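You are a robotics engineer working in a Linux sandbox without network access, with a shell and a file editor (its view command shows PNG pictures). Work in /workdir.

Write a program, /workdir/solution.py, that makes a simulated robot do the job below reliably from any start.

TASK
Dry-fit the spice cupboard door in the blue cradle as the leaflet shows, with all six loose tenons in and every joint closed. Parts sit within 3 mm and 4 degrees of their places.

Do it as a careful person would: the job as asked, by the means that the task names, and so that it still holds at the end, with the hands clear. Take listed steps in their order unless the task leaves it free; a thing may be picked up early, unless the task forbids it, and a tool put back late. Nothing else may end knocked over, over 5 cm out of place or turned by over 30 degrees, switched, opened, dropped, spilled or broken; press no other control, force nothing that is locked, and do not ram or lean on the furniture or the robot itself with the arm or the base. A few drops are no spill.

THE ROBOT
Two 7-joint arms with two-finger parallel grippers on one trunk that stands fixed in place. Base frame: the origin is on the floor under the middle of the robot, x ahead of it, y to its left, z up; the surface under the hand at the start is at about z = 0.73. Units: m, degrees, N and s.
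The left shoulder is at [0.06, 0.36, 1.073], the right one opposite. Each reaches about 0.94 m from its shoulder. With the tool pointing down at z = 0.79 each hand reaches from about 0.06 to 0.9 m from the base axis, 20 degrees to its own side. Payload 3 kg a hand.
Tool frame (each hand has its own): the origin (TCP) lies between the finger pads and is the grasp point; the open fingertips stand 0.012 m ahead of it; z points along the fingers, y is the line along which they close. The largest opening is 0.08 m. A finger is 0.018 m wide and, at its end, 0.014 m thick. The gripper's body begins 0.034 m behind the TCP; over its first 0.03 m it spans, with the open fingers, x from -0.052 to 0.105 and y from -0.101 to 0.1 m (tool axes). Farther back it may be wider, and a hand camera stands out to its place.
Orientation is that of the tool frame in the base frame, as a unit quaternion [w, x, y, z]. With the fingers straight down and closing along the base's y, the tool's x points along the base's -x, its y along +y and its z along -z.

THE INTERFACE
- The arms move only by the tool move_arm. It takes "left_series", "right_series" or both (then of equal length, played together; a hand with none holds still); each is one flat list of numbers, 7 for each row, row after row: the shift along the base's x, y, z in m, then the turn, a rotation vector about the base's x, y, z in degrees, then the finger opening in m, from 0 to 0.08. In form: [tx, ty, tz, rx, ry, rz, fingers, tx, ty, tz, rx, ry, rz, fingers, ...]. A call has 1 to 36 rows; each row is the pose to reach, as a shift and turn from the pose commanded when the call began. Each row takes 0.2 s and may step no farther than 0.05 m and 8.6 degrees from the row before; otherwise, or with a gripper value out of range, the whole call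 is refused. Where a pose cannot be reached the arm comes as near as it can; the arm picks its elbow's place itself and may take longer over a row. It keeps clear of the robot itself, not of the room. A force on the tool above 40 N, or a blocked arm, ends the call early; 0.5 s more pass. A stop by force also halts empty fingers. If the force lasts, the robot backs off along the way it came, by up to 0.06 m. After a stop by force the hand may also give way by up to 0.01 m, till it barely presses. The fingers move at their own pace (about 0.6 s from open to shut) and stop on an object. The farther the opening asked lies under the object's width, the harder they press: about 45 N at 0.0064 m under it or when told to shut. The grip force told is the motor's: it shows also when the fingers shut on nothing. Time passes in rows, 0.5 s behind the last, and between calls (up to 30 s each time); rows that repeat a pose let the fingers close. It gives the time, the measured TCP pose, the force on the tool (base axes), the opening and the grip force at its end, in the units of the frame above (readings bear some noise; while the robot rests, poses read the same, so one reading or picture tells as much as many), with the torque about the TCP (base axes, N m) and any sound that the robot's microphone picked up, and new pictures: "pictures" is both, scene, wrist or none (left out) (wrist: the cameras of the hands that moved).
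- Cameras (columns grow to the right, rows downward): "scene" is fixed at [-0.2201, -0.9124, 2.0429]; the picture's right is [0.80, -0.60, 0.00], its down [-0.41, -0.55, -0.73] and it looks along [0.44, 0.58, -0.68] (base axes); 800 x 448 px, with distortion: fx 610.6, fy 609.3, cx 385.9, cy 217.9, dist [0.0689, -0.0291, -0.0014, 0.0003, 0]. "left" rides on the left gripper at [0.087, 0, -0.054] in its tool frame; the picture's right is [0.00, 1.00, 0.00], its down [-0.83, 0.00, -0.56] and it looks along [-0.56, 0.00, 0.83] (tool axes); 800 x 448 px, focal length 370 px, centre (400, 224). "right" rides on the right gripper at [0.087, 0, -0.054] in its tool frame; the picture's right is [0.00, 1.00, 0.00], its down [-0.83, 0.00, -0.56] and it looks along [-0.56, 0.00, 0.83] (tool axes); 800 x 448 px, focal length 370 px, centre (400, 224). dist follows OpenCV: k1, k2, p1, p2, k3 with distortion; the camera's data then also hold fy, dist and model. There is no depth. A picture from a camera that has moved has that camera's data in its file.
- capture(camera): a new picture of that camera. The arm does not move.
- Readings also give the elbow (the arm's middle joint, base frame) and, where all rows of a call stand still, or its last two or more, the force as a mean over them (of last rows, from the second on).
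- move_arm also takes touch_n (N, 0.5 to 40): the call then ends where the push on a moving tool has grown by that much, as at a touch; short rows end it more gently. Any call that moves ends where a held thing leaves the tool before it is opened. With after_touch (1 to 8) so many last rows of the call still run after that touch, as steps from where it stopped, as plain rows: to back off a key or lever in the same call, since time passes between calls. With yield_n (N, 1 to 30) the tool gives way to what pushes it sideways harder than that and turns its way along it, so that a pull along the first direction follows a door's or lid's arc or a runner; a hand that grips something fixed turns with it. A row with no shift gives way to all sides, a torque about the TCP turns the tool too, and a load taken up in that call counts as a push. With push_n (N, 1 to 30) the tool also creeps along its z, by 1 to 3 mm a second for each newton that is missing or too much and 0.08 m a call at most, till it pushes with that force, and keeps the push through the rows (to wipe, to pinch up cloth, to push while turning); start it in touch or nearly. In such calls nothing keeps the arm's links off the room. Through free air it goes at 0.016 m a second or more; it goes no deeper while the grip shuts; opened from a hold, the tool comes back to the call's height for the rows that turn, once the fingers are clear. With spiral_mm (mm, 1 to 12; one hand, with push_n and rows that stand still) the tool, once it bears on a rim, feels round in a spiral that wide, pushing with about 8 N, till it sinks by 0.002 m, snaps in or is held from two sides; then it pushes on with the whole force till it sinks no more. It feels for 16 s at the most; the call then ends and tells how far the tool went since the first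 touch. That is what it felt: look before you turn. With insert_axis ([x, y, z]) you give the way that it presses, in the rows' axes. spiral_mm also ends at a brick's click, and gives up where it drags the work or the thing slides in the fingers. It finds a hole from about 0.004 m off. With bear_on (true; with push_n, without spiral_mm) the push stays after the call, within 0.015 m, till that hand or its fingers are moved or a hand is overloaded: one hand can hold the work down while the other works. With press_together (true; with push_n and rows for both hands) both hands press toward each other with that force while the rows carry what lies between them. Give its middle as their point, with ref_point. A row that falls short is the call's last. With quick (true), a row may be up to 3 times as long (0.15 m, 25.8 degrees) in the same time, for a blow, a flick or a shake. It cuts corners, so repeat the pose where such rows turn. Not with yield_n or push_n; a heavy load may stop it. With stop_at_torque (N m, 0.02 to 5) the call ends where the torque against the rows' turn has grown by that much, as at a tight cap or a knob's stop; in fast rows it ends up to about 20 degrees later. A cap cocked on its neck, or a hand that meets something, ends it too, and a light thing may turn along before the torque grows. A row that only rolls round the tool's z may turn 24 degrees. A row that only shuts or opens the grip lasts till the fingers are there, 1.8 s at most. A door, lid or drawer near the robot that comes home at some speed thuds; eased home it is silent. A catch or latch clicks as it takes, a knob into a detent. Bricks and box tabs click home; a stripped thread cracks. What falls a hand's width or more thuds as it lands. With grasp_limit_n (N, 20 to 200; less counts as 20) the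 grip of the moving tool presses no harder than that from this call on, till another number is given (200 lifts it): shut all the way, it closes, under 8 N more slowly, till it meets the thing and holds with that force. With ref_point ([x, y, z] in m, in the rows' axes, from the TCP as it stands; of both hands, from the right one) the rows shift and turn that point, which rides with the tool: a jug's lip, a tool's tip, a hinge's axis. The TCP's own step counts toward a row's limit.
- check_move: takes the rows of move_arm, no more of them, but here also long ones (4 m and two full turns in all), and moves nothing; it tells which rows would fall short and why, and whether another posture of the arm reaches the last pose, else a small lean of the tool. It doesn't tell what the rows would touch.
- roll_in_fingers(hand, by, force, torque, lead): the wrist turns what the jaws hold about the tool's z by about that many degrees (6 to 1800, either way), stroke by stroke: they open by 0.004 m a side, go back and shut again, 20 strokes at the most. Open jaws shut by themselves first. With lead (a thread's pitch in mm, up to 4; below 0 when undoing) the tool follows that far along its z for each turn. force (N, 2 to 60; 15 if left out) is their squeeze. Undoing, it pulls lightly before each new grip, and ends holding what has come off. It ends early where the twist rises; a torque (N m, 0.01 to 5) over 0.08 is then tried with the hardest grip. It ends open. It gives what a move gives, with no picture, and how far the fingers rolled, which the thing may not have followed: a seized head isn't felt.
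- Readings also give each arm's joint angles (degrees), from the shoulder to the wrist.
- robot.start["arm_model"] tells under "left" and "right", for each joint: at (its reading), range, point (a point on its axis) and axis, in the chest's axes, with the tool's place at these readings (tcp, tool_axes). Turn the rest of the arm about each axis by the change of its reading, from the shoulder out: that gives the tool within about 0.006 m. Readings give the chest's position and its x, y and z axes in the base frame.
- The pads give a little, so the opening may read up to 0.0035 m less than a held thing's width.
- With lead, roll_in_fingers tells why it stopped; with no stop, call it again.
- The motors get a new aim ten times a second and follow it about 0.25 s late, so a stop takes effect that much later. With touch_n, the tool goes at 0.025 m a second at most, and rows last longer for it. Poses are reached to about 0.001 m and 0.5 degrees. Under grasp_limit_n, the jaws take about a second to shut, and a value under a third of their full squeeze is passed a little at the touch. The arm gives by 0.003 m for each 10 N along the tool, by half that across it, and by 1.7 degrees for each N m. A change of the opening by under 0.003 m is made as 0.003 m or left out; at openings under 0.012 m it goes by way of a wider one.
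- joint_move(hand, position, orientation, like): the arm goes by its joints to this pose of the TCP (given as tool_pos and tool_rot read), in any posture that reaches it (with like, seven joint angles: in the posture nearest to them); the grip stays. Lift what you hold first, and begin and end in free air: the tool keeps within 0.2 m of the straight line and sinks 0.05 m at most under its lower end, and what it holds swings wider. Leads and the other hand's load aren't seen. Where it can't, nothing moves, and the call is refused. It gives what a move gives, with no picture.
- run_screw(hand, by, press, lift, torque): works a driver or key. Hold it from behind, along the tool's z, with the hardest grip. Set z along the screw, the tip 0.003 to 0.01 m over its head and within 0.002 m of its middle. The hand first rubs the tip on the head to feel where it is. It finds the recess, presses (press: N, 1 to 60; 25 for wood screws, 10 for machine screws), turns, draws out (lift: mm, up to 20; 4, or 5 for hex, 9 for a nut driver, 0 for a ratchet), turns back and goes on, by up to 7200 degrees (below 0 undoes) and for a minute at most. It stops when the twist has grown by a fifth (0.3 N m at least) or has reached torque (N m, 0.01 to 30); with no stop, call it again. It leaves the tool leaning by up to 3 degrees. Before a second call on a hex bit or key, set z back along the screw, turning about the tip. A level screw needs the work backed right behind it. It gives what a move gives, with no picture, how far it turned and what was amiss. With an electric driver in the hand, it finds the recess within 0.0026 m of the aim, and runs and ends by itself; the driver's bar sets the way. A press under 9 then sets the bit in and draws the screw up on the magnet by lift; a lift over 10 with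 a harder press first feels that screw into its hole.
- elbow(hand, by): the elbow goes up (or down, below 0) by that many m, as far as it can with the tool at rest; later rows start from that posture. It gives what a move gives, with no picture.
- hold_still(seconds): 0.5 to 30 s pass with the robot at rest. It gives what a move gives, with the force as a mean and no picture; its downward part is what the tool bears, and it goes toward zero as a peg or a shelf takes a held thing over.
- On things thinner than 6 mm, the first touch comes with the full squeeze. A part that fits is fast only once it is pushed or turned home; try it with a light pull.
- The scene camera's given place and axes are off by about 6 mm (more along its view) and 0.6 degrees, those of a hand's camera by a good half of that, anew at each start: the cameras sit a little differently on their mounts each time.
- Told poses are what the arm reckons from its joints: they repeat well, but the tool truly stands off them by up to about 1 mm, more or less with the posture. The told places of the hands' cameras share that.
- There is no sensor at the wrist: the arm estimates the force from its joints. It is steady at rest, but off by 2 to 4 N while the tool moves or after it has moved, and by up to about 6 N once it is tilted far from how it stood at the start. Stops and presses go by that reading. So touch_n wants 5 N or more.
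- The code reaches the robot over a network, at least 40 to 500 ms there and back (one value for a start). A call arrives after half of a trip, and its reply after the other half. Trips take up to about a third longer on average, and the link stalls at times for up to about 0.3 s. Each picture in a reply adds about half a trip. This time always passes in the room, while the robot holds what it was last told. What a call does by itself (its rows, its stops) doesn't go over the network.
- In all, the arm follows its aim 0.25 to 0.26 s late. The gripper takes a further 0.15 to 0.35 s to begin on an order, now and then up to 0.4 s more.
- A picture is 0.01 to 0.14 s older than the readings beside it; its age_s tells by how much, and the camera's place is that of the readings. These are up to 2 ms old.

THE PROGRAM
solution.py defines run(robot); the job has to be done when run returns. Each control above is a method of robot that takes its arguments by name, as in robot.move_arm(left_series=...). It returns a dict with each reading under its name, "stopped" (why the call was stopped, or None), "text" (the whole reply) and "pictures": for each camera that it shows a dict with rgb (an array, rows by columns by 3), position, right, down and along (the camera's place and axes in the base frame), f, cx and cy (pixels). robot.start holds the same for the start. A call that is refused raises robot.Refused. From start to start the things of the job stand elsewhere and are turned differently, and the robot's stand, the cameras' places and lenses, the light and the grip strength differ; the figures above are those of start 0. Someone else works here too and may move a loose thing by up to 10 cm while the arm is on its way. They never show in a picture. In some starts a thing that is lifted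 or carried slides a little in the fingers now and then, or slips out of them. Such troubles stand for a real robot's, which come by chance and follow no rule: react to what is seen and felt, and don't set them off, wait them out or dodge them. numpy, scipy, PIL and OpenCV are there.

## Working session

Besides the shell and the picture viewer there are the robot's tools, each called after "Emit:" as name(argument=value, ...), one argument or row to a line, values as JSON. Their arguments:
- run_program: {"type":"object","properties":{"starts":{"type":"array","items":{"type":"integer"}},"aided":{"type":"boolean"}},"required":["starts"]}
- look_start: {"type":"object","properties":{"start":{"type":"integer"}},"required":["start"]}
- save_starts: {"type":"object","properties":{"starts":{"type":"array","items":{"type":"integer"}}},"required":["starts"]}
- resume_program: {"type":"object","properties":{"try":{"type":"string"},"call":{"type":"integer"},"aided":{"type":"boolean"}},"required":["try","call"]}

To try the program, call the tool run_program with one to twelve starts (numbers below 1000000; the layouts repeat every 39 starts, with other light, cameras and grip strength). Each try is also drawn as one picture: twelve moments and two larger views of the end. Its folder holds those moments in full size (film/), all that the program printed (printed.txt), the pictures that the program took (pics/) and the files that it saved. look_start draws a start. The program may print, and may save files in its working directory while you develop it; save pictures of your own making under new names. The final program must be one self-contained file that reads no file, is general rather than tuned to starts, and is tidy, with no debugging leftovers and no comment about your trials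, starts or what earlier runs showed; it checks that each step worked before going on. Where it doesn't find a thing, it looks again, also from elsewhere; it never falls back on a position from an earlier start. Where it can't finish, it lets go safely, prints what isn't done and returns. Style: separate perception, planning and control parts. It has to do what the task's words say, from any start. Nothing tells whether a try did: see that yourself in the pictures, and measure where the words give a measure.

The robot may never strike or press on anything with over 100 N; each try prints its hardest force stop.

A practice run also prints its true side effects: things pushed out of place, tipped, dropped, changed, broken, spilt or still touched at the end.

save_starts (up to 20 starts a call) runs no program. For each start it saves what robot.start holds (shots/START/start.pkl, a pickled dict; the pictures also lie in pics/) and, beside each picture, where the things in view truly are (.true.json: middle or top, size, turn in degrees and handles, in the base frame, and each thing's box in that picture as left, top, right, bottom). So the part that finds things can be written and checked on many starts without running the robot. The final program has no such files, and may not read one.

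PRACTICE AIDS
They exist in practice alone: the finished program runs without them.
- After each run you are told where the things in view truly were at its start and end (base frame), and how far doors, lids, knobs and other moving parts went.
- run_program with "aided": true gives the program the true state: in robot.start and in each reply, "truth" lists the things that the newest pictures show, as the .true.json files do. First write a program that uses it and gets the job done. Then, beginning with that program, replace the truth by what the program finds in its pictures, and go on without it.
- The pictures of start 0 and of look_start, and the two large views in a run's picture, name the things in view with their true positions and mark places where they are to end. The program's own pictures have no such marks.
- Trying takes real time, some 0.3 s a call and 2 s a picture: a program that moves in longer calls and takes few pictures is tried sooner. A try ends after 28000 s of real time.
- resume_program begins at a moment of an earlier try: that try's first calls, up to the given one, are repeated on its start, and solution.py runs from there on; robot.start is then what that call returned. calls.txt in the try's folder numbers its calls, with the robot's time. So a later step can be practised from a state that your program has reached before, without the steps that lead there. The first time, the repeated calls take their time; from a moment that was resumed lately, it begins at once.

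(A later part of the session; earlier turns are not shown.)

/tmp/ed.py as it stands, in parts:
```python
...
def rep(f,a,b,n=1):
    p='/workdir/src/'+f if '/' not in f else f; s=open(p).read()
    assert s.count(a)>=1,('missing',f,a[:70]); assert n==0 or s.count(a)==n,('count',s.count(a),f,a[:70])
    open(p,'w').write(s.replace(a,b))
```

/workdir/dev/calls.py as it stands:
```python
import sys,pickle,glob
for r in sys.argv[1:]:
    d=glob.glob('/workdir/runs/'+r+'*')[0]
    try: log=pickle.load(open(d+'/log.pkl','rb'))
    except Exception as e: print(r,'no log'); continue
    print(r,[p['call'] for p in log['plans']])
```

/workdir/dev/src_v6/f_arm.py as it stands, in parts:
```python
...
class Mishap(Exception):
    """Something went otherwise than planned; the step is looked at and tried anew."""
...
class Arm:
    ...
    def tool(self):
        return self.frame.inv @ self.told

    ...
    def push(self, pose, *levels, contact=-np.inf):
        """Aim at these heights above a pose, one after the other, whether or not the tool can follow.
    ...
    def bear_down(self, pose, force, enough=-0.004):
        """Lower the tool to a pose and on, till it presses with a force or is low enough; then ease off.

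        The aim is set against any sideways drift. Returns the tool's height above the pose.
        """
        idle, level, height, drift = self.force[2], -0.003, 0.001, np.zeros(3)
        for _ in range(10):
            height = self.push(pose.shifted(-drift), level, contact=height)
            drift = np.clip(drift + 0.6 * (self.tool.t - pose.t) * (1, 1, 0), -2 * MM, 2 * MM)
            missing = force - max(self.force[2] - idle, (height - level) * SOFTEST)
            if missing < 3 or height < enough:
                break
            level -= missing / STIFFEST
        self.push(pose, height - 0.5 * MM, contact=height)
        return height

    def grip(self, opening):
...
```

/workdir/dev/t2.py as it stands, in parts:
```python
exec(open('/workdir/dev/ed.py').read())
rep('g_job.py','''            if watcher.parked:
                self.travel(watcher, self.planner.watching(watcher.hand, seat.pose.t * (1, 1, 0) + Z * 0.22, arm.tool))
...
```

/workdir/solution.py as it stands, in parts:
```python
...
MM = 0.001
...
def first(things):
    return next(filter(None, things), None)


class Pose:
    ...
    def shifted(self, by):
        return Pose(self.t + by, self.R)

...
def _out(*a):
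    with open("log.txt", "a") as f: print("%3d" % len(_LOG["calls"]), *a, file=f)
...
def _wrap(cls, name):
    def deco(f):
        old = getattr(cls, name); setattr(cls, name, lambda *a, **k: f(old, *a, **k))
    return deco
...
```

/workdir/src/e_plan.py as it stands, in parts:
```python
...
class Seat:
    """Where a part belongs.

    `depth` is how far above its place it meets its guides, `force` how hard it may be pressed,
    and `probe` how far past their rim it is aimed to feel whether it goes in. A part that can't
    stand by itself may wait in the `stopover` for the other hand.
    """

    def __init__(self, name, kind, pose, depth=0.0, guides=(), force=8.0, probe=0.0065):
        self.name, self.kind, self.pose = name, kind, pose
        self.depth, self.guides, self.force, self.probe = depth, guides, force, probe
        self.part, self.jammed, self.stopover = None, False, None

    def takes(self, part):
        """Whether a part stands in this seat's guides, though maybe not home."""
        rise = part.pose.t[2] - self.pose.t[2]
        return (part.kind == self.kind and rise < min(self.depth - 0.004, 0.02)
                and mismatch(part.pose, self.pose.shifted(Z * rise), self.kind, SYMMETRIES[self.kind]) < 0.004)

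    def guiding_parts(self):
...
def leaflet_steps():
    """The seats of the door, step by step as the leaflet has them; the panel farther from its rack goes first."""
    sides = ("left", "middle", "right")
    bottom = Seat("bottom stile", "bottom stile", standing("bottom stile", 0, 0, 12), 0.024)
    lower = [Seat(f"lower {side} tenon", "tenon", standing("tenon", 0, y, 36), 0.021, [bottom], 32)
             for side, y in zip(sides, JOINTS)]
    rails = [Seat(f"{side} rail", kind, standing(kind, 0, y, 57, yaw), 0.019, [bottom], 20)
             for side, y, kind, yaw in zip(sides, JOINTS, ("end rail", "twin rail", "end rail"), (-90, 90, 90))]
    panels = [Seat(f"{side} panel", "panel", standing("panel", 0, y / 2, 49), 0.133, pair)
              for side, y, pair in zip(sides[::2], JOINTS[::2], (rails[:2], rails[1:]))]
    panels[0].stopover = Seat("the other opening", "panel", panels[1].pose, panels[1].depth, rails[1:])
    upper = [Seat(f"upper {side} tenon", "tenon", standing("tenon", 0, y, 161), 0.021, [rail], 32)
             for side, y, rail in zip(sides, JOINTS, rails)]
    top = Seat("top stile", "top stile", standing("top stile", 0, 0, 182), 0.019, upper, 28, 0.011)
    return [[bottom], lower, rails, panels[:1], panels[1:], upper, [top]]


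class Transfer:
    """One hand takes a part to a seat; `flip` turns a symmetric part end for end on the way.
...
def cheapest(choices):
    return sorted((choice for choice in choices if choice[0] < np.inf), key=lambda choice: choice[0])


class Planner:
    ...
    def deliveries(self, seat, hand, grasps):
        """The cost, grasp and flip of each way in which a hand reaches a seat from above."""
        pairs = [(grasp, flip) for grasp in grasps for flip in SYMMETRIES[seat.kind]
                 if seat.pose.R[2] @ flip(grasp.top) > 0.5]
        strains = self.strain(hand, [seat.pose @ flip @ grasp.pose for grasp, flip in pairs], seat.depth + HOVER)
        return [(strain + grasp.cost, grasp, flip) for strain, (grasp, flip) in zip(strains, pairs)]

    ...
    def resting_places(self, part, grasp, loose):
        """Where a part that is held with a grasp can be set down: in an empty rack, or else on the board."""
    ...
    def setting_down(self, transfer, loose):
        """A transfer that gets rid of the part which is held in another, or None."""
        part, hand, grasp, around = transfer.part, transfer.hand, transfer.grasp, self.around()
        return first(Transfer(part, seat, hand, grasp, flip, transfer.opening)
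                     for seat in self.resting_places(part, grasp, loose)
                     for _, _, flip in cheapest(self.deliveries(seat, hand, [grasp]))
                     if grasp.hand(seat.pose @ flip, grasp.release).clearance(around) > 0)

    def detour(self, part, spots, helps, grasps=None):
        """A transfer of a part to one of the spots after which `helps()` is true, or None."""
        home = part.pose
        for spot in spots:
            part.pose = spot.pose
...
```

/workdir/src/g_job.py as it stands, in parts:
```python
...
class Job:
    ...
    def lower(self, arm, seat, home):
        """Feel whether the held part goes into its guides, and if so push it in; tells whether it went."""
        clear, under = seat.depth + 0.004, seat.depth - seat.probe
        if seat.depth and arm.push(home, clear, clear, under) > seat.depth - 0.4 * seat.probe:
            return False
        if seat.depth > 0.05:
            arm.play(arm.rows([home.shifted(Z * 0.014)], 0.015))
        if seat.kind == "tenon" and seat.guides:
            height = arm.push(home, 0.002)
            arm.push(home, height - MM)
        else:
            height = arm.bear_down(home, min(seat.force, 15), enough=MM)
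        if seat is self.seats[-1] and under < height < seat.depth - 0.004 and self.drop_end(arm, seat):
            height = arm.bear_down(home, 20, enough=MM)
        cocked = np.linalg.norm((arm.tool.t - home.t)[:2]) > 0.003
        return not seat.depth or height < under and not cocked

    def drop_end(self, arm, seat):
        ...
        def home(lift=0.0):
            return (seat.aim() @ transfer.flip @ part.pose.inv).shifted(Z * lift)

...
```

```bash
cd /workdir; export OMP_NUM_THREADS=1 OPENBLAS_NUM_THREADS=1; python3 - <<'EOF'
exec(open('/workdir/dev/ed.py').read())
rep('e_plan.py','''    `depth` is how far above its place it meets its guides, `force` how hard it may be pressed,
    and `probe` how far past their rim it is aimed to feel whether it goes in. A part that can't
    stand by itself may wait in the `stopover` for the other hand.
    """

    def __init__(self, name, kind, pose, depth=0.0, guides=(), force=8.0, probe=0.0065):
        self.name, self.kind, self.pose = name, kind, pose
        self.depth, self.guides, self.force, self.probe = depth, guides, force, probe
''','''    `depth` is how far above its place it meets its guides, and `force` how hard it may be pressed.
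    To feel whether it goes in it is aimed a `probe` past their rim, and may `lag` by a share of that.
    A part that can't stand by itself may wait in the `stopover` for the other hand.
    """

    def __init__(self, name, kind, pose, depth=0.0, guides=(), force=8.0, probe=0.0065, lag=0.6):
        self.name, self.kind, self.pose = name, kind, pose
        self.depth, self.guides, self.force, self.probe, self.lag = depth, guides, force, probe, lag
''')
rep('e_plan.py','0.021, [bottom], 32)','0.021, [bottom], 32, lag=0.35)')
rep('g_job.py','arm.push(home, clear, clear, under) > seat.depth - 0.4 * seat.probe:','arm.push(home, clear, clear, under) > under + seat.lag * seat.probe:')
rep('g_job.py','''        cocked = np.linalg.norm((arm.tool.t - home.t)[:2]) > 0.003
        return not seat.depth or height < under and not cocked
''','''        jammed = seat.depth and (height > under or np.linalg.norm((arm.tool.t - home.t)[:2]) > 0.003)
        if jammed and seat.kind == "tenon":
            raise Mishap("the tenon has jammed, and may have swung in the fingers")
        return not jammed
''')
rep('e_plan.py','''        """A transfer that gets rid of the part which is held in another, or None."""
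        part, hand, grasp, around = transfer.part, transfer.hand, transfer.grasp, self.around()
        return first(Transfer(part, seat, hand, grasp, flip, transfer.opening)
                     for seat in self.resting_places(part, grasp, loose)
                     for _, _, flip in cheapest(self.deliveries(seat, hand, [grasp]))
''','''        """A transfer that gets rid of the part which is held in another, or None.

        The racks come last for a part that may sit askew in the fingers.
        """
        part, hand, grasp, around = transfer.part, transfer.hand, transfer.grasp, self.around()
        places = self.resting_places(part, grasp, loose)
        if part.kind == "tenon" or self.setbacks > 2:
            places = sorted(places, key=lambda seat: seat.depth)
        return first(Transfer(part, seat, hand, grasp, flip, transfer.opening)
                     for seat in places for _, _, flip in cheapest(self.deliveries(seat, hand, [grasp]))
''')
rep('f_arm.py','''        self.push(pose, height - 0.5 * MM, contact=height)
        return height
''','''        with suppress(Mishap):  # a stop by force eases off as well
            self.push(pose, height - 0.5 * MM, contact=height)
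        return height
''')
EOF
./build.sh '{}' 4; python3 dev/mkresume.py 035_start297 70
cat >> solution.py <<'EOF'
_BAD=[2]
@_wrap(Job,"lower")
def _(old,job,arm,seat,home):
    if seat.name.startswith("lower") and _BAD[0] and seat.name!=_BAD[-1]:
        _BAD[0]-=1; _BAD.append(seat.name) if len(_BAD)>1 else _BAD.append(None); lag=seat.lag; seat.lag=0.95; _out("NOTE test: aimed at the rim")
        try: return old(job,arm,seat,home.shifted(Y*(-2.2 if _BAD[0] else 2.2)*MM))
        finally: seat.lag=lag; _BAD[-1]=seat.name
    return old(job,arm,seat,home)
EOF
```

```text
2786 solution.pyTraceback (most recent call last):
  File "/workdir/dev/mkresume.py", line 4, in <module>
    plan=[p for p in log['plans'] if p['call']==call][-1]
         ~~~~~~~~~~~~~~~~~~~~~~~~~~~~~~~~~~~~~~~~~~~~^^^^
IndexError: list index out of range
```

Emit:
resume_program(
  try="035_start297",
  call=70,
  aided=true,
)

```text
start 297: the program ran to its end; ended at 176 s after 0 calls; force stops 0; side effects: none; picture: runs/036_start297/film.png
truly, at the start (base frame, m): grooved stile middle [0.445, -0.04, 0.765], turned -90.0 degrees; grooved stile middle [0.515, -0.04, 0.765], turned -90.0 degrees; end rail middle [0.693, 0.247, 0.801], turned 57.0 degrees; twin groove rail middle [0.746, 0.075, 0.801], turned -41.0 degrees; end rail middle [0.41, 0.208, 0.801], turned -128.0 degrees; painted door panel middle [0.622, -0.33, 0.812], turned -90.0 degrees; painted door panel middle [0.682, -0.33, 0.812], turned -90.0 degrees; loose tenon middle [0.455, -0.285, 0.763], turned -90.0 degrees; loose tenon middle [0.455, -0.332, 0.763], turned -90.0 degrees; loose tenon middle [0.455, -0.379, 0.763], turned -90.0 degrees; loose tenon middle [0.51, -0.285, 0.763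], turned -90.0 degrees; loose tenon middle [0.51, -0.332, 0.763], turned -90.0 degrees; loose tenon middle [0.51, -0.379, 0.763], turned -90.0 degrees; door cradle middle [0.635, -0.04, 0.757], turned -90.0 degrees; door kit board middle [0.575, -0.04, 0.75], turned -90.0 degrees; door leaflet middle [0.895, 0.089, 0.863], turned -90.0 degrees
truly, at the end (base frame, m): grooved stile middle [0.635, -0.04, 0.773], turned -90.0 degrees; grooved stile middle [0.515, -0.04, 0.765], turned -90.0 degrees; end rail middle [0.693, 0.247, 0.801], turned 57.0 degrees; twin groove rail middle [0.594, 0.32, 0.801], turned -90.0 degrees; end rail middle [0.41, 0.208, 0.801], turned -128.0 degrees; painted door panel middle [0.622, -0.33, 0.812], turned -90.0 degrees; painted door panel middle [0.682, -0.33, 0.812], turned -90.0 degrees; loose tenon middle [0.455, -0.285, 0.763], turned -90.0 degrees; loose tenon middle [0.455, -0.332, 0.763], turned -90.0 degrees; loose tenon middle [0.455, -0.379, 0.763], turned -90.0 degrees; loose tenon middle [0.51, -0.285, 0.763], turned -90.0 degrees; loose tenon middle [0.51, -0.332, 0.763], turned -90.0 degrees; loose tenon middle [0.51, -0.379, 0.763], turned -90.0 degrees
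truly, parts that move: way bar (green end pushed in: it drives in; red: o slides from -5 (shut) to 5 (open) mm: 5 at the start, 5 to 5 on the way, 5 at the end
Traceback (most recent call last):
  File "solution.py", line 2776, in run
    _ROBOT.append(_Robot(robot)); _run(_ROBOT[0])
                                  ~~~~^^^^^^^^^^^
  File "solution.py", line 2600, in run
    job = Job(robot)
  File "solution.py", line 2153, in __init__
    self.arms = {hand: Arm(robot, hand) for hand in HANDS}
                       ~~~^^^^^^^^^^^^^
  File "solution.py", line 1989, in __init__
    self.calibration = Calibration(self.told.inv @ camera_pose(robot.start["pictures"][hand]))
                                                               ~~~~~~~~~~~~~~~~~~~~~~~^^^^^^
KeyError: 'left'
```

```bash
cd /workdir; wc -l src/*.py; cat build.sh; python3 dev/calls.py 035_start297 | head -80; awk 'length>120' src/*.py
```

```text
   174 src/a_geometry.py
   161 src/b_kit.py
   384 src/c_fit.py
   263 src/d_find.py
   259 src/d_scene.py
   703 src/e_plan.py
   188 src/f_arm.py
   476 src/g_job.py
  2608 total
#!/bin/bash
# ./build.sh final | ./build.sh ['{drops}' [seats after which to stop]]
cd /workdir
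if [ "$1" = final ]; then cat src/*.py > solution.py; else cat src/*.py dev/tail.py | sed "s/^#DROPS#/_DROPS = ${1:-dict()}/; s/^#STOP#/_STOP = ${2:-99}/" > solution.py; fi
python3 -c "import ast;ast.parse(open('solution.py').read())" && wc -l solution.py
035_start297 [28, 52, 68]
```

```bash
cd /workdir; cat src/g_job.py
```

```text
SURVEY = [((-0.24, 0.08, 0.38), 0, 0), ((-0.05, 0.20, 0.32), 0, -10), ((-0.08, 0.10, 0.30), 75, 0),
          ((-0.18, 0.22, 0.32), -10, 25), ((-0.06, 0.36, 0.32), -90, 0), ((-0.10, 0.12, 0.30), -150, 0)]
"""Tool places, yaws and pitches from which the left hand looks over the kit; the right one mirrors them."""
LOOKOUTS = [(0.38, 0.08, 1.17), (0.55, 0.0, 1.17), (0.45, 0.3, 1.17)]
"""Tool places, in the base frame, from which the left hand looks for the kit."""
DISTRICTS = np.array(list(itertools.product((-0.15, 0.06), (0.3, 0, -0.3), [0.02])))
"""Spots around which the board is searched."""
CRADLE_PLAY = spread((1.2, 0.9, 0.2), (3, 0.1, 0.4))
HOME, NEARLY_HOME = 1.5 * MM, 2.8 * MM
"""How far above its place a part may feel and still count as home: at once, and after all pressing."""
PATIENCE = 14
"""How many moves may go by without a seat being filled."""


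class Job:
    """Builds the door, checking each move by sight and feel; `part` is the one that is being worked on."""

    def __init__(self, robot):
        self.arms = {hand: Arm(robot, hand) for hand in HANDS}
        self.scene = Scene()
        self.planner = Planner(self.scene, {hand: arm.reach for hand, arm in self.arms.items()},
                               {hand: arm.calibration for hand, arm in self.arms.items()})
        self.steps = leaflet_steps()
        self.seats = [seat for step in self.steps for seat in step]
        self.transfer = self.part = None
        self.dead_ends = 0

    @property
    def loose(self):
        return [part for part in self.scene.parts if all(seat.part is not part for seat in self.seats)]

    @property
    def open_seats(self):
        """The empty seats of the first step that isn't done."""
        return first([seat for seat in step if not seat.part] for step in self.steps)

    def take_arm(self, hand):
        """One arm works at a time; the other waits aside."""
        self.arms[OTHER[hand]].park()
        return self.arms[hand]

    def travel(self, arm, goal, load=None):
        arm.frame = arm.calibration.kit
        way = self.planner.way(arm.hand, arm.tool, goal, max(arm.opening, arm.gap), load)
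        arm.move(*way, stride=0.035 if load else 0.048)

    # ---- looking ----

    def locate_kit(self):
        arm, views = self.take_arm("left"), []
        for place in LOOKOUTS:
            arm.move(arm.tool.shifted(Z * max(0.33 - arm.tool.t[2], 0)), arm.frame.inv @ tool_pose(place), stride=0.048)
            views.append(arm.look())
            kit = find_kit(views)
            if kit is not None:
                return kit
        raise Impasse("the kit with the blue cradle isn't in sight")

    def tour(self, hand, poses):
        """Pictures from those of the poses that a hand reaches."""
        views = []
        for pose, strain in zip(poses, self.planner.strain(hand, poses)):
            if strain < np.inf:
                arm = self.take_arm(hand)
                arm.opening = FULLY_OPEN
                with suppress(OutOfReach):
                    self.travel(arm, pose)
                views.append(arm.look())
        return views

    def survey(self):
        """Find the kit, calibrate both hand cameras on it and find the parts that stand loose."""
        kit, views = self.locate_kit(), []
        for hand, side in HANDS.items():
            calibration = self.arms[hand].calibration
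            calibration.start_from(kit)
            own = self.tour(hand, [tool_pose((x, side * y, z), side * yaw, pitch) for (x, y, z), yaw, pitch in SURVEY])
            if not self.scene.calibrate(own).confirms:
                raise Impasse(f"the {hand} camera's pictures don't match the kit")
            kit = calibration.kit
            views += own
        self.scene.leaflet.pose = find_leaflet(views) or self.scene.leaflet.pose
        for part in [part for part in self.scene.parts if "stile" in part.kind]:
            if self.scene.align(part, views).share < 0.75:
                self.scene.lose(part)
        self.scene.search(views)
        self.search()

    def search(self):
        """Look for the missing parts, if there are any: where one was seen last, then all over board and door.

        A stile is looked at once more from around its middle, so that both its ends show.
        """
        near = self.scene.last_seen
        spots = [*DISTRICTS, *[seat.pose.t for seat in self.open_seats or [] if seat.pose.t[2] > 0.1]]
        for spot in [near, *sorted(spots, key=lambda spot: np.linalg.norm((spot - near)[:2]))]:
            views = self.look_around(spot) if self.scene.missing else []
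            for part in self.find_near(spot, views) if len(views) > 2 else []:
                if "stile" in part.kind and np.linalg.norm(part.pose.t - spot) > 0.07:
                    more = self.look_around(part.pose.t)
                    self.scene.lose(part)
                    self.find_near(part.pose.t, views + more)
        self.scene.ghosts = []

    def look_around(self, spot, azimuths=range(0, 360, 45), stations=FROM_ABOVE):
        """Views of a spot from several sides; the other hand looks too if the first gets less than half of them."""
        tours, views = {hand: self.planner.viewpoints(hand, spot, azimuths, stations) for hand in HANDS}, []
        for hand in sorted(HANDS, key=lambda hand: 2.5 * self.arms[hand].parked - len(tours[hand])):
            if len(views) < len(azimuths) / 2:
                views += self.tour(hand, tours[hand])
        for view in views:
            self.scene.locate(view)
        return views

    def find_near(self, spot, views):
        """Find and return the missing parts near a spot, and those that have been knocked there."""
        region = np.clip(spot + np.array([(-0.22, -0.22, -1), (0.22, 0.22, 1)]), *EVERYWHERE)
        seats = [(seat.kind, seat.pose.shifted(Z * rise))
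                 for seat in self.seats if not seat.part for rise in (0, 0.008, 0.016)]
        found = self.scene.search(views, region, seats)
        knocked = [part for part in self.loose if self.scene.recheck(part, views).denies]
        for part in knocked:
            self.scene.lose(part)
        found += self.scene.search(views, region, seats) if knocked else []
        return [part for part in found if part in self.scene.parts]

    def find_again(self, part):
        if part in self.loose:
            self.scene.lose(part)
        self.search()

    def observe(self, arm):
        """Look, and bring the scene and the arm's own frame up to date."""
        view = arm.look()
        evidence = self.scene.observe(view)
        arm.frame = view.frame
        bottom = self.seats[0]
        if bottom.part:
            off = bottom.pose.step_to(bottom.part.pose)
            bottom.part.pose = bottom.pose.nudged(np.clip(off, -CRADLE_PLAY, CRADLE_PLAY))
        return view, evidence

    # ---- taking ----

    def sight(self, arm, part):
        """Make sure that a part about to be taken is where, and what, it is thought to be."""
        part.unsettle()
        view, evidence = self.observe(arm)
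        evidence = evidence[part] if evidence[part].share > 0.85 else self.scene.catch(part, view)
        if evidence.points >= 12 and not evidence.confirms:
            raise Mishap(f"the {part.kind} isn't where it was")
        self.check_grooves(part, view)

    def check_grooves(self, part, view):
        """A part that turns out to be another, or the other way round, puts the loose ones like it in doubt."""
        if part.kind not in ("tenon", "panel") and part.place.lean < 30 and self.scene.is_mistaken(part, view):
            for other in [other for other in self.loose if other.kind in family_of(part.kind) and other is not part]:
                self.scene.lose(other)
            raise Mishap(f"the {part.kind}'s grooves aren't as they seemed from afar")

    def close_on(self, arm, grasp):
        if not arm.hold(grasp.width) or arm.gap > grasp.span + 0.0015:
            raise Mishap(f"the fingers didn't close on the {grasp.kind}")

    def pick(self, arm, transfer):
        part, grasp = transfer.part, transfer.grasp
        arm.opening = transfer.opening
        self.travel(arm, grasp.above(part.pose, 0.045))
        self.sight(arm, part)
        arm.move(grasp.above(part.pose, 0.035), grasp.above(part.pose, 0))
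        if part.play is STANDING:
            self.sight(arm, part)
            arm.move(grasp.above(part.pose, 0))
        self.close_on(arm, grasp)
        out = part.pose.R[:, 2] if part.pose.lean < 15 else Z
        part.put(grasp.held(arm.tool.inv @ part.pose), grasp.play * (2 if part.play is LYING else 1), arm)
        arm.move(arm.tool.shifted(out * 0.035), stride=0.012)

    def hand_over(self, giver, transfer):
        """Pass the held part to the other hand, which takes it by its top; returns that arm."""
        part, taker, grasp = transfer.part, self.arms[transfer.onward.hand], transfer.onward.grasp

        def before(distance):
            return part.place @ grasp.pose @ Pose(-Z * distance)

        self.travel(giver, transfer.seat.pose @ transfer.grasp.pose, part)
        part.put(self.scene.caught_slide(part, giver.look()), LYING, giver)
        taker.opening = transfer.onward.opening
        self.travel(taker, before(0.12))
        for distance in (0.06, 0.03):
            taker.move(before(distance))
            view = taker.look()
            taker.frame = view.frame
            if not self.scene.catch(part, view).confirms:
                raise Mishap(f"the {taker.hand} hand doesn't make out the {part.kind}")
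        taker.move(before(0.025), before(0), stride=0.01)
        self.close_on(taker, grasp)
        part.put(grasp.held(taker.tool.inv @ part.place), grasp.play * 2, taker)
        self.transfer = transfer.onward
        giver.grip(transfer.grasp.release)
        giver.move(giver.tool @ Pose(-Z * 0.1))
        return self.take_arm(taker.hand)

    def slide(self, arm, slide):
        """Push or drag a part along with the shut fingertips, till it sticks at the farthest."""
        part, arm.opening = slide.part, 0
        self.travel(arm, (part.pose @ slide.start).shifted(Z * 0.045))
        self.sight(arm, part)
        start = part.pose @ slide.start
        arm.move(start.shifted(Z * 0.02))
        arm.push(start, 0)
        arm.play(arm.rows([start.shifted(slide.shift)], 0.005), touch_n=15)
        part.put(part.pose.shifted(slide.shift), LYING)
        arm.move(start.shifted(slide.shift + Z * 0.045))

    # ---- placing ----

    def check_hold(self, arm, part, seat):
        """See how a part lies in the hand over its seat; the other hand looks too at those that hide it."""
        view, _ = self.observe(arm)
        if seat.guides:
            self.check_grooves(part, view)
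        if seat.guides and part.kind in ("panel", "top stile"):
            watcher, spot = self.arms[OTHER[arm.hand]], seat.pose.t * (1, 1, 0) + Z * 0.22
            if watcher.parked:
                with suppress(OutOfReach):
                    self.travel(watcher, self.planner.watching(watcher.hand, spot, arm.tool))
            self.observe(watcher)

    def lower(self, arm, seat, home):
        """Feel whether the held part goes into its guides, and if so push it in; tells whether it went."""
        clear, under = seat.depth + 0.004, seat.depth - seat.probe
        if seat.depth and arm.push(home, clear, clear, under) > under + seat.lag * seat.probe:
            return False
        if seat.depth > 0.05:
            arm.play(arm.rows([home.shifted(Z * 0.014)], 0.015))
        if seat.kind == "tenon" and seat.guides:
            height = arm.push(home, 0.002)
            arm.push(home, height - MM)
        else:
            height = arm.bear_down(home, min(seat.force, 15), enough=MM)
        if seat is self.seats[-1] and under < height < seat.depth - 0.004 and self.drop_end(arm, seat):
            height = arm.bear_down(home, 20, enough=MM)
        jammed = seat.depth and (height > under or np.linalg.norm((arm.tool.t - home.t)[:2]) > 0.003)
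        if jammed and seat.kind == "tenon":
            raise Mishap("the tenon has jammed, and may have swung in the fingers")
        return not jammed

    def drop_end(self, arm, seat):
        """Set a top stile that hangs on one end's tenon down anew, ever farther aside; tells whether that end drops."""
        stile = self.part
        self.check_hold(arm, stile, seat)
        mouth = max(stile.place([(end * JOINTS[0] * MM, 0, -SIZES[stile.kind][2] / 2) for end in (1, -1)]), key=Z.dot)
        tips = [guide.part.pose(Z * SIZES[guide.kind] / 2) for guide in seat.guides]
        start = arm.tool.shifted(min(tips - mouth, key=np.linalg.norm) * (1, 1, 0))
        return any(arm.push(start.shifted(offset * (1, 1.6, 1)), 0.003, 0.003, -0.007, contact=0) < -0.004
                   for offset in search_pattern(12))

    def insert(self, arm, transfer):
        """Bring the held part to its seat and into its guides; returns the tool's pose with the part home."""
        part, seat = transfer.part, transfer.seat

        def home(lift=0.0):
            return (seat.aim() @ transfer.flip @ part.pose.inv).shifted(Z * lift)

        self.travel(arm, home(seat.depth + HOVER), part)
        self.check_hold(arm, part, seat)
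        arm.move(home(seat.depth + 0.015), home(seat.depth + 0.005), stride=0.012)
        for attempt, offset in enumerate(search_pattern(10)):
            self.check_hold(arm, part, seat)
            pose = home().shifted(offset)
            if self.lower(arm, seat, pose):
                return pose
            arm.push(pose, seat.depth + 0.007)
            part.put(part.pose, transfer.grasp.play * min(2 + attempt / 2, 3), arm)
            for guide in seat.guiding_parts():
                guide.unsettle(0.5)
        raise Mishap(f"the {part.kind} doesn't go into its place")

    def place(self, arm, transfer):
        part, seat = transfer.part, transfer.seat
        home = self.insert(arm, transfer)
        arm.grip(transfer.grasp.release)
        part.put(seat.aim(), SEATED[part.kind] if seat.depth else STANDING if seat.pose.lean < 1 else LYING)
        if seat in self.seats:
            self.drive_home(arm, seat, part, home)
        arm.opening = max(0.04, arm.opening) if seat.depth else arm.opening
        with suppress(OutOfReach):
            arm.move(home.shifted(Z * 0.055))
        for guide in seat.guiding_parts():
            guide.unsettle(0.5)
        self.confirm(arm, seat, part)

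    def drive_home(self, arm, seat, part, tool):
        """Press a part that is in its guides home, harder and at other spots if it stays proud."""
        top = seat.aim().shifted(Z * SIZES[seat.kind][2] / 2)
        middle = top.inv(tool.t)[0]
        for along, force in ((0, seat.force), (1, seat.force + 4), (-1, seat.force + 4)):
            proud = self.press(arm, seat, top((middle + along * 0.006, 0, 0)), tool.R, force)
            if proud < HOME:
                break
        seat.jammed = proud > NEARLY_HOME
        if seat.jammed:
            raise Mishap(f"the {seat.name} doesn't go home")

    def press(self, arm, seat, spot, attitude, force):
        """Press on a spot with the shut fingers; returns how far it stays above its proper height."""
        touch = touching(spot, attitude)
        arm.move(touch.shifted(Z * 0.018))
        if arm.opening:
            arm.grip(0)
        if arm.gap > 0.003:
            raise Mishap(f"the {seat.name} stands too high")
        proud = arm.bear_down(touch, force)
        arm.move(touch.shifted(Z * 0.018))
        if proud < -0.003:
            raise Mishap(f"the {seat.name} isn't in its place")
        return proud

    def confirm(self, arm, seat, part):
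        """Look at a part that has been put down, and count it as seated if it is so."""
        view, evidence = self.observe(arm)
        if evidence[part].denies:
            raise Mishap(f"the {part.kind} isn't where it was put")
        self.check_grooves(part, view)
        if seat in self.seats:
            if part.kind == "tenon":
                self.check_square(seat, part)
            seat.part = part

    def check_square(self, seat, tenon):
        """A tenon that has tipped over in its mortise may feel as if it were home; only its broad face tells."""
        evidence = self.scene.recheck(tenon, self.look_around(tenon.pose(Z * 0.01), (-25, 25), CLOSE_UP))
        if evidence.points >= 12 and not evidence.confirms:
            raise Mishap(f"the {seat.name} doesn't stand square")

    def hover_to_press(self, spot):
        """Bring a hand over a spot in the open; returns its arm and the tool's pose for pressing."""
        hand, attitude = self.planner.pressing(spot)
        arm, touch = self.take_arm(hand), touching(spot, attitude)
        arm.opening = 0.04
        self.travel(arm, touch.shifted(Z * 0.045))
        self.observe(arm)
        return arm, touch

    def press_in(self, seat, part):
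        """Press home a part that is found in its guides."""
        self.part = part
        arm, touch = self.hover_to_press(seat.aim().t + Z * SIZES[seat.kind] / 2)
        self.drive_home(arm, seat, part, touch)
        part.put(seat.aim(), SEATED[part.kind])
        arm.opening = 0.04
        arm.move(touch.shifted(Z * 0.055))
        self.confirm(arm, seat, part)

    def close_joints(self):
        """Press the top stile down over each rail, again where need be; returns how far the worst joint stays open."""
        top, gaps = self.seats[-1], dict.fromkeys(sorted(JOINTS, key=abs, reverse=True), np.inf)
        for joint in list(gaps) * 3:
            if gaps[joint] > HOME:
                spot = top.part.pose.t * (1, 0, 0) + (0, joint * MM, top.pose.t[2] + SIZES[top.kind][2] / 2)
                try:
                    arm, touch = self.hover_to_press(spot)
                    gaps[joint] = self.press(arm, top, spot, touch.R, 30)
                except Mishap as mishap:
                    self.note(mishap)
                    self.free_hands()
        return max(gaps.values())

    # ---- the job ----

    def advance(self):
        """Do one move toward the next step of the leaflet."""
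        seats, self.part = self.open_seats, None
        move = self.planner.next_move(seats, self.loose)
        self.dead_ends = 0 if move else self.dead_ends + 1
        if move is None:
            self.part = first(part for seat in seats for part in self.loose if part.kind == seat.kind)
            raise (Mishap if self.dead_ends < 3 else Impasse)(f"no way is seen to get the {seats[0].name} into place")
        arm, self.part = self.take_arm(move.hand), move.part
        if arm.is_twisted:
            arm.park()
        if isinstance(move, Slide):
            self.slide(arm, move)
            self.planner.setbacks += 1
        else:
            self.transfer = move
            self.pick(arm, move)
            if move.onward:
                arm = self.hand_over(arm, move)
            self.place(arm, self.transfer)
        if move.part.play is LYING:
            self.find_again(move.part)

    def note(self, mishap):
        print(f"Trying anew: {mishap}.")
        self.planner.setbacks += 1

    def free_hands(self):
        """After a mishap: get the hands clear, and set down what one of them still holds."""
        part = self.part
        if part and part.holder and not part.holder.hold(self.transfer.grasp.width):
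            self.scene.lose(part)
        holder = part and part.holder
        for arm in self.arms.values():
            if arm is not holder and not arm.parked:
                arm.back_off()
        if holder:
            with suppress(OutOfReach):
                holder.move(holder.tool.shifted(Z * np.clip(0.2 - holder.tool.t[2], 0, 0.06)))
            aside = self.planner.setting_down(self.transfer, self.loose)
            if aside is None:
                raise Impasse(f"there is no place to set the {part.kind} down")
            self.transfer = aside
            self.place(self.take_arm(holder.hand), aside)

    def recover(self):
        """After a mishap: free the hands, find the part again, and press it home if it stands in a seat.

        One that has jammed there is taken out again instead, but for a tenon, which only needs more force.
        """
        self.free_hands()
        self.find_again(self.part)
        for seat, part in itertools.product(self.open_seats or [], self.loose):
            if seat.takes(part) and not seat.part and (not seat.jammed or part.kind == "tenon"):
                self.press_in(seat, part)

    def assemble(self):
        upset, moves = False, 0
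        while self.open_seats:
            if moves == PATIENCE:
                raise Impasse(f"the {self.open_seats[0].name} keeps going wrong")
            seats, moves = self.open_seats, moves + 1
            try:
                self.recover() if upset else self.advance()
                upset = False
            except Mishap as mishap:
                self.note(mishap)
                upset = True
            if self.open_seats != seats:
                moves = self.planner.setbacks = 0

    def inspect(self):
        """Close the joints and look the door over; returns what is amiss."""
        faults = [] if self.close_joints() < NEARLY_HOME else ["a joint stays open"]
        seen = {seat: Evidence() for seat in self.seats}
        for view in self.tour("left", [tool_pose((-0.09, y, 0.27), 0, -20) for y in (0.1, -0.05)]):
            evidence = self.scene.observe(view)
            seen = {seat: seen[seat] + evidence[seat.part] for seat in self.seats}
        return faults + [f"the {seat.name} isn't seen in its place" for seat in self.seats
                         if seat.kind != "tenon" and (seen[seat].denies or not seat.takes(seat.part))]

    def let_go(self):
        """Set down what is held, in a proper place or else where it is, and take the hands away."""
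        if self.part and self.part.holder:
            with suppress(Impasse, Mishap):
                self.free_hands()
        for arm in self.arms.values():
            with suppress(Mishap):
                if self.part and self.part.holder is arm:
                    arm.put_down()
                arm.park()


def run(robot):
    job = Job(robot)
    try:
        job.survey()
        job.assemble()
        faults = job.inspect()
    except (Impasse, Mishap) as reason:
        faults = [str(reason)] + [f"the {seat.name} isn't fitted" for seat in job.seats if not seat.part]
    job.let_go()
    print("Not done: " + "; ".join(faults) + "." if faults else "The door is dry-fitted in the cradle.")
```

```bash
cd /workdir; cat dev/tail.py; cat dev/mkresume.py; cat dev/sum.sh; ls runs | tail -5
```

```text
# ---- development logging ----
import pickle, time, traceback
np.set_printoptions(precision=1, suppress=True, linewidth=200)
_LOG = {"calls": [], "looks": []}
_T0 = time.time()
_NAMES = {"bottom stile": "grooved stile", "top stile": "grooved stile", "end rail": "end rail", "twin rail": "twin groove rail",
          "tenon": "loose tenon", "panel": "painted door panel"}
def _out(*a):
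    with open("log.txt", "a") as f: print("%3d" % len(_LOG["calls"]), *a, file=f)
def _strip(r):
    r = dict(r); r["pictures"] = {k: {a: b for a, b in v.items() if a != "rgb"} for k, v in r.get("pictures", {}).items()}
    return r
_SEEN = []
def _track(r):
    for t in r.get("truth", []) if r.get("pictures") else []:
        if "centre" not in t or "tilt" not in t: continue
        c = np.array(t["centre"]); same = [s for s in _SEEN if s["name"] == t["name"]]
        if not any(np.linalg.norm(c - s["centre"]) < 0.004 and abs(s["tilt"] - t["tilt"]) < 4 for s in same):
            near = min(np.linalg.norm(c - r[h + "_tool_pos"]) for h in HANDS)
            if same and len(_LOG["calls"]) and near > 0.085 and _LOG.get("origin") is not None and np.linalg.norm((c - _LOG["origin"]) * (1, 0, 0)) > 0.004:
                _out("   truth new:", t["name"], (c - _LOG["origin"]) * 1000, t["yaw"], t["tilt"])
            _SEEN.append(t)
class _Robot:
    def __init__(self, robot):
        self._r, self.start, self.Refused, self.last = robot, robot.start, robot.Refused, robot.start
        _LOG["start"] = _strip(robot.start); _track(robot.start)
    def __getattr__(self, name):
        def call(**kw):
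            r = self.last = getattr(self._r, name)(**kw)
            _LOG["calls"].append((name, kw, _strip(r)))
            _track(r)
            extra = r["text"].split("chest axes")[-1].split("\n", 1)[1:] 
            extra = [l for l in (extra[0].split("\n") if extra else []) if l and "truth" not in l and not l.startswith(("pictures", "picture", "stops so far"))]
            if r.get("stopped") or extra or r.get("sound"): _out("   !!", r.get("stopped"), r.get("sound"), str(extra)[:400])
            return r
        return call
def _truth(robot, kind, pose, kit, ever=False):
    T = [t for t in (_SEEN if ever else robot.last.get("truth", [])) if t["name"] == _NAMES.get(kind)]
    if not T or _LOG.get("origin") is None: return ""
    p = pose.t + _LOG["origin"]
    t = min(T, key=lambda t: np.linalg.norm(np.array(t["centre"]) - p))
    d = (p - t["centre"]) * 1000
    return "" if np.linalg.norm(d) > 120 else " err%s yaw%+.0f tilt%d" % (d, (pose.yaw - t["yaw"] + 90) % 180 - 90, t["tilt"] % 180)
def _p(pose): return (pose.t.copy(), pose.R.copy())
def _wrap(cls, name):
    def deco(f):
        old = getattr(cls, name); setattr(cls, name, lambda *a, **k: f(old, *a, **k))
    return deco
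@_wrap(Arm, "look")
def _(old, arm):
    v = old(arm); v.call = len(_LOG["calls"])
    for t in arm.robot.last.get("truth", []):
        if t["name"] == "door cradle": _LOG["origin"] = np.array([*t["centre"][:2], 0.739])
    return v
@_wrap(Job, "observe")
def _(old, job, arm, *a, **k):
    parts = list(job.scene.parts); before = {p: p.pose for p in parts}
    focus = [p for p in parts if p.holder or (not p.holder and np.any(p.doubt > 0.45 * p.play) and np.linalg.norm((p.pose.t - arm.tool.t)[:2]) < 0.05)]
    state = lambda: [(p.kind, _p(p.pose), p.play.copy(), p.holder and (p.holder.hand, _p(p.holder.tool), _p(p.as_put)), p in focus, p.doubt.copy()) for p in parts]
    rec = {"before": state(), "hand": arm.hand, "mount": _p(arm.calibration.mount), "kit": _p(arm.calibration.kit)}
    view, ev = old(job, arm, *a, **k)
    rec.update(call=view.call, after=state(), arm_error=_p(view.arm_error), evidence=[(ev[p].points, ev[p].agreeing) if p in ev else None for p in parts]); _LOG["looks"].append(rec)
    s = "look %s tcp%s arm%s kit %d/%.2f" % (arm.hand[0], view.tool.t * 1000, view.arm_error.t * 1000, ev[job.scene.kit].points, ev[job.scene.kit].share)
    for p in dict.fromkeys(focus):
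        if p not in ev or not ev[p].points: continue
        pose = p.place
        moved = (p.as_put if p.holder else before[p]).step_to(p.pose) / spread(1, 1)
        s += "\n        %s%s%s %d/%.2f at%s moved%s%s" % ("SLID " if p.holder and abs(moved[2]) > 1.5 else "", "HELD " if p.holder else "", p.kind, ev[p].points, ev[p].share, pose.t * 1000, moved, _truth(arm.robot, p.kind, pose, arm.calibration.kit))
    low = ["%s(%d,%d) %d/%.2f" % (p.kind, *(p.pose.t[:2] * 1000), e.points, e.share) for p, e in ev.items() if p not in focus and e.points >= 20 and e.share < 0.5]
    _out(s + ("\n        low: " + ", ".join(low) if low else ""))
    return view, ev
@_wrap(Scene, "calibrate")
def _(old, scene, views):
    e = old(scene, views); c = views[0].calibration
    _out("calibrated", views[0].hand, len(views), "views %d/%.2f" % (e.points, e.share), "mount", c.told_mount.step_to(c.mount) / spread(1, 1), "kit", c.kit.t * 1000, rotvec_of(c.kit.R) / DEG,
         "arm mean", np.mean([v.arm_error.t for v in views], axis=0) * 1000, "sd", np.std([v.arm_error.t for v in views], axis=0) * 1000)
    return e
@_wrap(Scene, "search")
def _(old, scene, views, *a, **k):
    n = len(scene.parts); t = time.time(); want = list(scene.missing)
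    _LOG.setdefault("searches", []).append({"calls": [v.call for v in views], "errors": [_p(v.arm_error) for v in views], "parts": [(p.kind, _p(p.pose), p.play) for p in scene.parts], "missing": want, "args": a[:1], "leaflet": _p(scene.leaflet.pose)})
    found = old(scene, views, *a, **k)
    if want: _out("search", len(views), "views %.0fs" % (time.time() - t), [(p.kind, np.round(p.pose.t * 1000).tolist(), round(p.pose.yaw), round(p.pose.lean), _truth(_ROBOT[0], p.kind, p.pose, None, True)) for p in scene.parts[n:]], "missing", scene.missing)
    return found
@_wrap(Job, "slide")
def _(old, job, arm, d):
    _out("=== NOTE drag", d.part.kind, "at", d.part.pose.t * 1000, "by", d.shift * 1000, d.hand, "from", (d.part.pose @ d.start).t * 1000, "tool", Rotation.from_matrix((d.part.pose @ d.start).R @ DOWN).as_euler("ZYX", degrees=True))
    return old(job, arm, d)
@_wrap(Job, "pick")
def _(old, job, arm, t):
    e = Rotation.from_matrix((t.part.pose @ t.grasp.pose).R @ DOWN).as_euler("ZYX", degrees=True)
    _out("=== %s at %s -> %s %s by %s tool %s grasp %s open %.0f/%.0f/%.0f cost %.1f  clock %s real %.0f" % (t.part.kind, t.part.pose.t * 1000, t.seat.name, t.seat.pose.t * 1000, t.hand, e, t.grasp.pose.t * 1000, t.opening * 1000, t.grasp.span * 1000, t.grasp.width * 1000, t.cost, arm.robot.last["clock"], time.time() - _T0))
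    return old(job, arm, t)
@_wrap(Job, "hand_over")
def _(old, job, arm, t):
    _out("NOTE hand over", t.part.kind, "to", t.onward.seat.name, "at", t.seat.pose.t * 1000, "axes", (t.seat.pose @ t.grasp.pose).R[:, 2], (t.seat.pose @ t.onward.grasp.pose).R[:, 2])
    return old(job, arm, t)
@_wrap(Scene, "catch")
def _(old, scene, part, view, *a):
    before = part.pose; e = old(scene, part, view, *a)
    _out("   catch", part.kind, "%d/%.2f" % (e.points, e.share), "moved", before.step_to(part.pose) / spread(1, 1), _truth(_ROBOT[0], part.kind, part.place, None)); return e
@_wrap(Planner, "next_move")
def _(old, pl, seats, loose):
    t0 = time.time(); t = old(pl, seats, loose)
    if t is None or time.time() - t0 > 8: _out("NOTE planning %.0fs" % (time.time() - t0), "none" if t is None else "")
    _LOG.setdefault("plans", []).append({"call": len(_LOG["calls"]), "parts": [(p.kind, _p(p.pose), p.play, p in loose) for p in pl.scene.parts], "seats": [s.name for s in seats], "kits": {h: _p(c.kit) for h, c in pl.calibrations.items()}, "leaflet": _p(pl.scene.leaflet.pose)})
    return t
@_wrap(Arm, "push")
def _(old, arm, pose, *levels, **k):
    r = old(arm, pose, *levels, **k); _out("   push %.1f -> %.1f off %s F%s" % (levels[-1] * 1000, r * 1000, (arm.tool.t - pose.t)[:2] * 1000, arm.reading[arm.hand + "_contact_force"]), "at", pose.t[:2] * 1000); return r
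@_wrap(Job, "press")
def _(old, job, arm, seat, *a):
    r = old(job, arm, seat, *a); _out("PRESSED", seat.name, "proud %.1f" % (r * 1000)); return r
@_wrap(Arm, "grip")
def _(old, arm, opening):
    r = old(arm, opening); _out("   grip %.0f gap %.1f force %s" % (opening * 1000, arm.gap * 1000, arm.reading[arm.hand + "_finger_force"])); return r
@_wrap(Mishap, "__init__")
def _(old, self, *a):
    _out("MISHAP", *a); old(self, *a)
@_wrap(Impasse, "__init__")
def _(old, self, *a):
    _out("NOTE impasse", *a); old(self, *a)
@_wrap(Arm, "untwist")
def _(old, arm):
    j = np.round(arm.reading[arm.hand + "_joint angles"]); old(arm)
    if abs(arm.reading[arm.hand + "_joint angles"][2]) > 5 or abs(j[2]) > 40: _out("untwist", arm.hand, j, "->", np.round(arm.reading[arm.hand + "_joint angles"]), (arm.told.t - parking_pose(arm.hand).t) * 1000)
@_wrap(Job, "recover")
def _(old, job):
    t = job.part
    _out("NOTE recover", t and t.kind, "held" if t and t.holder else "", [(a.hand[0], (a.tool.t * 1000).round(), round(a.gap * 1000, 1)) for a in job.arms.values() if not a.parked], "clock", _ROBOT[0].last["clock"])
    return old(job)
_ROBOT = []
_DROPS = {}
#DROPS#
_PICKS = [0]
@_wrap(Job, "travel")
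def _(old, job, arm, goal, load=None):
    if load and _DROPS:
        _PICKS[0] += 1
        key = (load.kind, sum(1 for s in job.seats if s.part))
        share = _DROPS.pop(key, None) or _DROPS.pop(key[1], None)
        if share:
            arm.frame = arm.calibration.kit
            rows = arm.rows(job.planner.way(arm.hand, arm.tool, goal, max(arm.opening, arm.gap), load), 0.035)
            share = share if share < 1 else np.random.default_rng(int(abs(_ROBOT[0].start["left_tool_pos"][0]) * 1e6) + _PICKS[0]).uniform(0.1, 0.7)
            n = max(int(len(rows) * share), 1)
            arm.play(rows[:n]); _out("NOTE test drop", load.kind, "at", load.place.t * 1000)
            arm.grip(arm.gap + 0.012); arm.grip(0); raise Mishap("test drop")
    return old(job, arm, goal, load)
@_wrap(Job, "drop_end")
def _(old, job, arm, seat):
    _out("NOTE hanging end"); r = old(job, arm, seat); _out("NOTE dropped", r); return r
@_wrap(Job, "check_square")
def _(old, job, seat, tenon):
    recheck = Scene.recheck
    def spy(scene, part, views):
        e = recheck(scene, part, views)
        _LOG.setdefault("squares", []).append({"calls": [v.call for v in views], "errors": [_p(v.arm_error) for v in views], "parts": [(p.kind, _p(p.pose), p.play) for p in scene.parts], "index": scene.parts.index(part), "seat": seat.name})
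        _out("SQUARE", seat.name, len(views), "views %d/%.2f" % (e.points, e.share), [v.hand[0] + "%d" % (np.linalg.norm(v.camera.t - part.pose.t) * 1000) for v in views]); return e
    Scene.recheck = spy
    try: old(job, seat, tenon)
    finally: Scene.recheck = recheck
_run = run
def run(robot):
    try:
        _ROBOT.append(_Robot(robot)); _run(_ROBOT[0])
    except Exception:
        traceback.print_exc(); _out(traceback.format_exc())
    finally:
        _out("end real %.0f" % (time.time() - _T0), "clock", _ROBOT[0].last["clock"]); pickle.dump(_LOG, open("log.pkl", "wb"))
_STOP = 99
#STOP#
@_wrap(Job, "advance")
def _(old, job):
    if sum(1 for s in job.seats if s.part) >= _STOP: raise Impasse("enough for this test")
    return old(job)
# mkresume.py RUN CALL : appends to solution.py the state that the run had when it planned at that call
import sys,pickle,glob,base64,zlib
d=glob.glob('/workdir/runs/'+sys.argv[1]+'*')[0]; log=pickle.load(open(d+'/log.pkl','rb')); call=int(sys.argv[2])
plan=[p for p in log['plans'] if p['call']==call][-1]
state={'plan':plan,'mounts':{l['hand']:l['mount'] for l in log['looks']},'start':{k:v for k,v in log['start'].items() if k not in('truth','text')},'origin':log.get('origin')}
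for h in ('left','right'):
    if h not in state['mounts']: print('no mount',h)
open('/workdir/solution.py','a').write('''
import base64,zlib
_S=pickle.loads(zlib.decompress(base64.b64decode(%r)))
_LOG["origin"]=_S["origin"]
@_wrap(_Robot,"__init__")
def _(old,self,robot):
    old(self,robot); self.start={**_S["start"],**{k:v for k,v in robot.start.items() if k!="pictures"}}; _LOG["start"]=_S["start"]
@_wrap(Job,"survey")
def _(old,job):
    p=_S["plan"]; sc=job.scene; sc.missing=[]; sc.parts=[]; sc.leaflet.pose=Pose(*p["leaflet"])
    for k,pose,play,l in p["parts"]:
        b=Body(k,Pose(*pose),next((x for x in (STANDING,LYING) if np.array_equal(x,play)),play)); sc.parts.append(b)
        if not l: next(s for s in job.seats if s.takes(b)).part=b
    for h,a in job.arms.items():
        c=a.calibration; c.kit=a.frame=Pose(*p["kits"][h]); c.mount=Pose(*_S["mounts"][h]); a.opening=float(np.clip(a.gap,0,0.08))
'''%base64.b64encode(zlib.compress(pickle.dumps(state))))
#!/bin/bash
# notes of a batch, short
for d in /workdir/runs/$1_*; do echo "$(basename $d): $(grep -E 'MISHAP|NOTE (impasse|drag|hand over|hanging|dropped|planning)|Traceback' $d/log.txt | sed -E 's/the (left|right) arm was stopped: stopped in row [0-9]+ \((left|right) hand\)://; s/; the commanded.*//; s/ at \[.*//; s/(MISHAP|NOTE) +//' | tr -s ' ' | tr '\n' '|' | cut -c1-500) top tries $(awk '/=== top stile/{f=1} f&&/push 8.0/{n++} END{print n}' $d/log.txt)"; done
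035_start301
035_start302
035_start304
035_start307
036_start297
```

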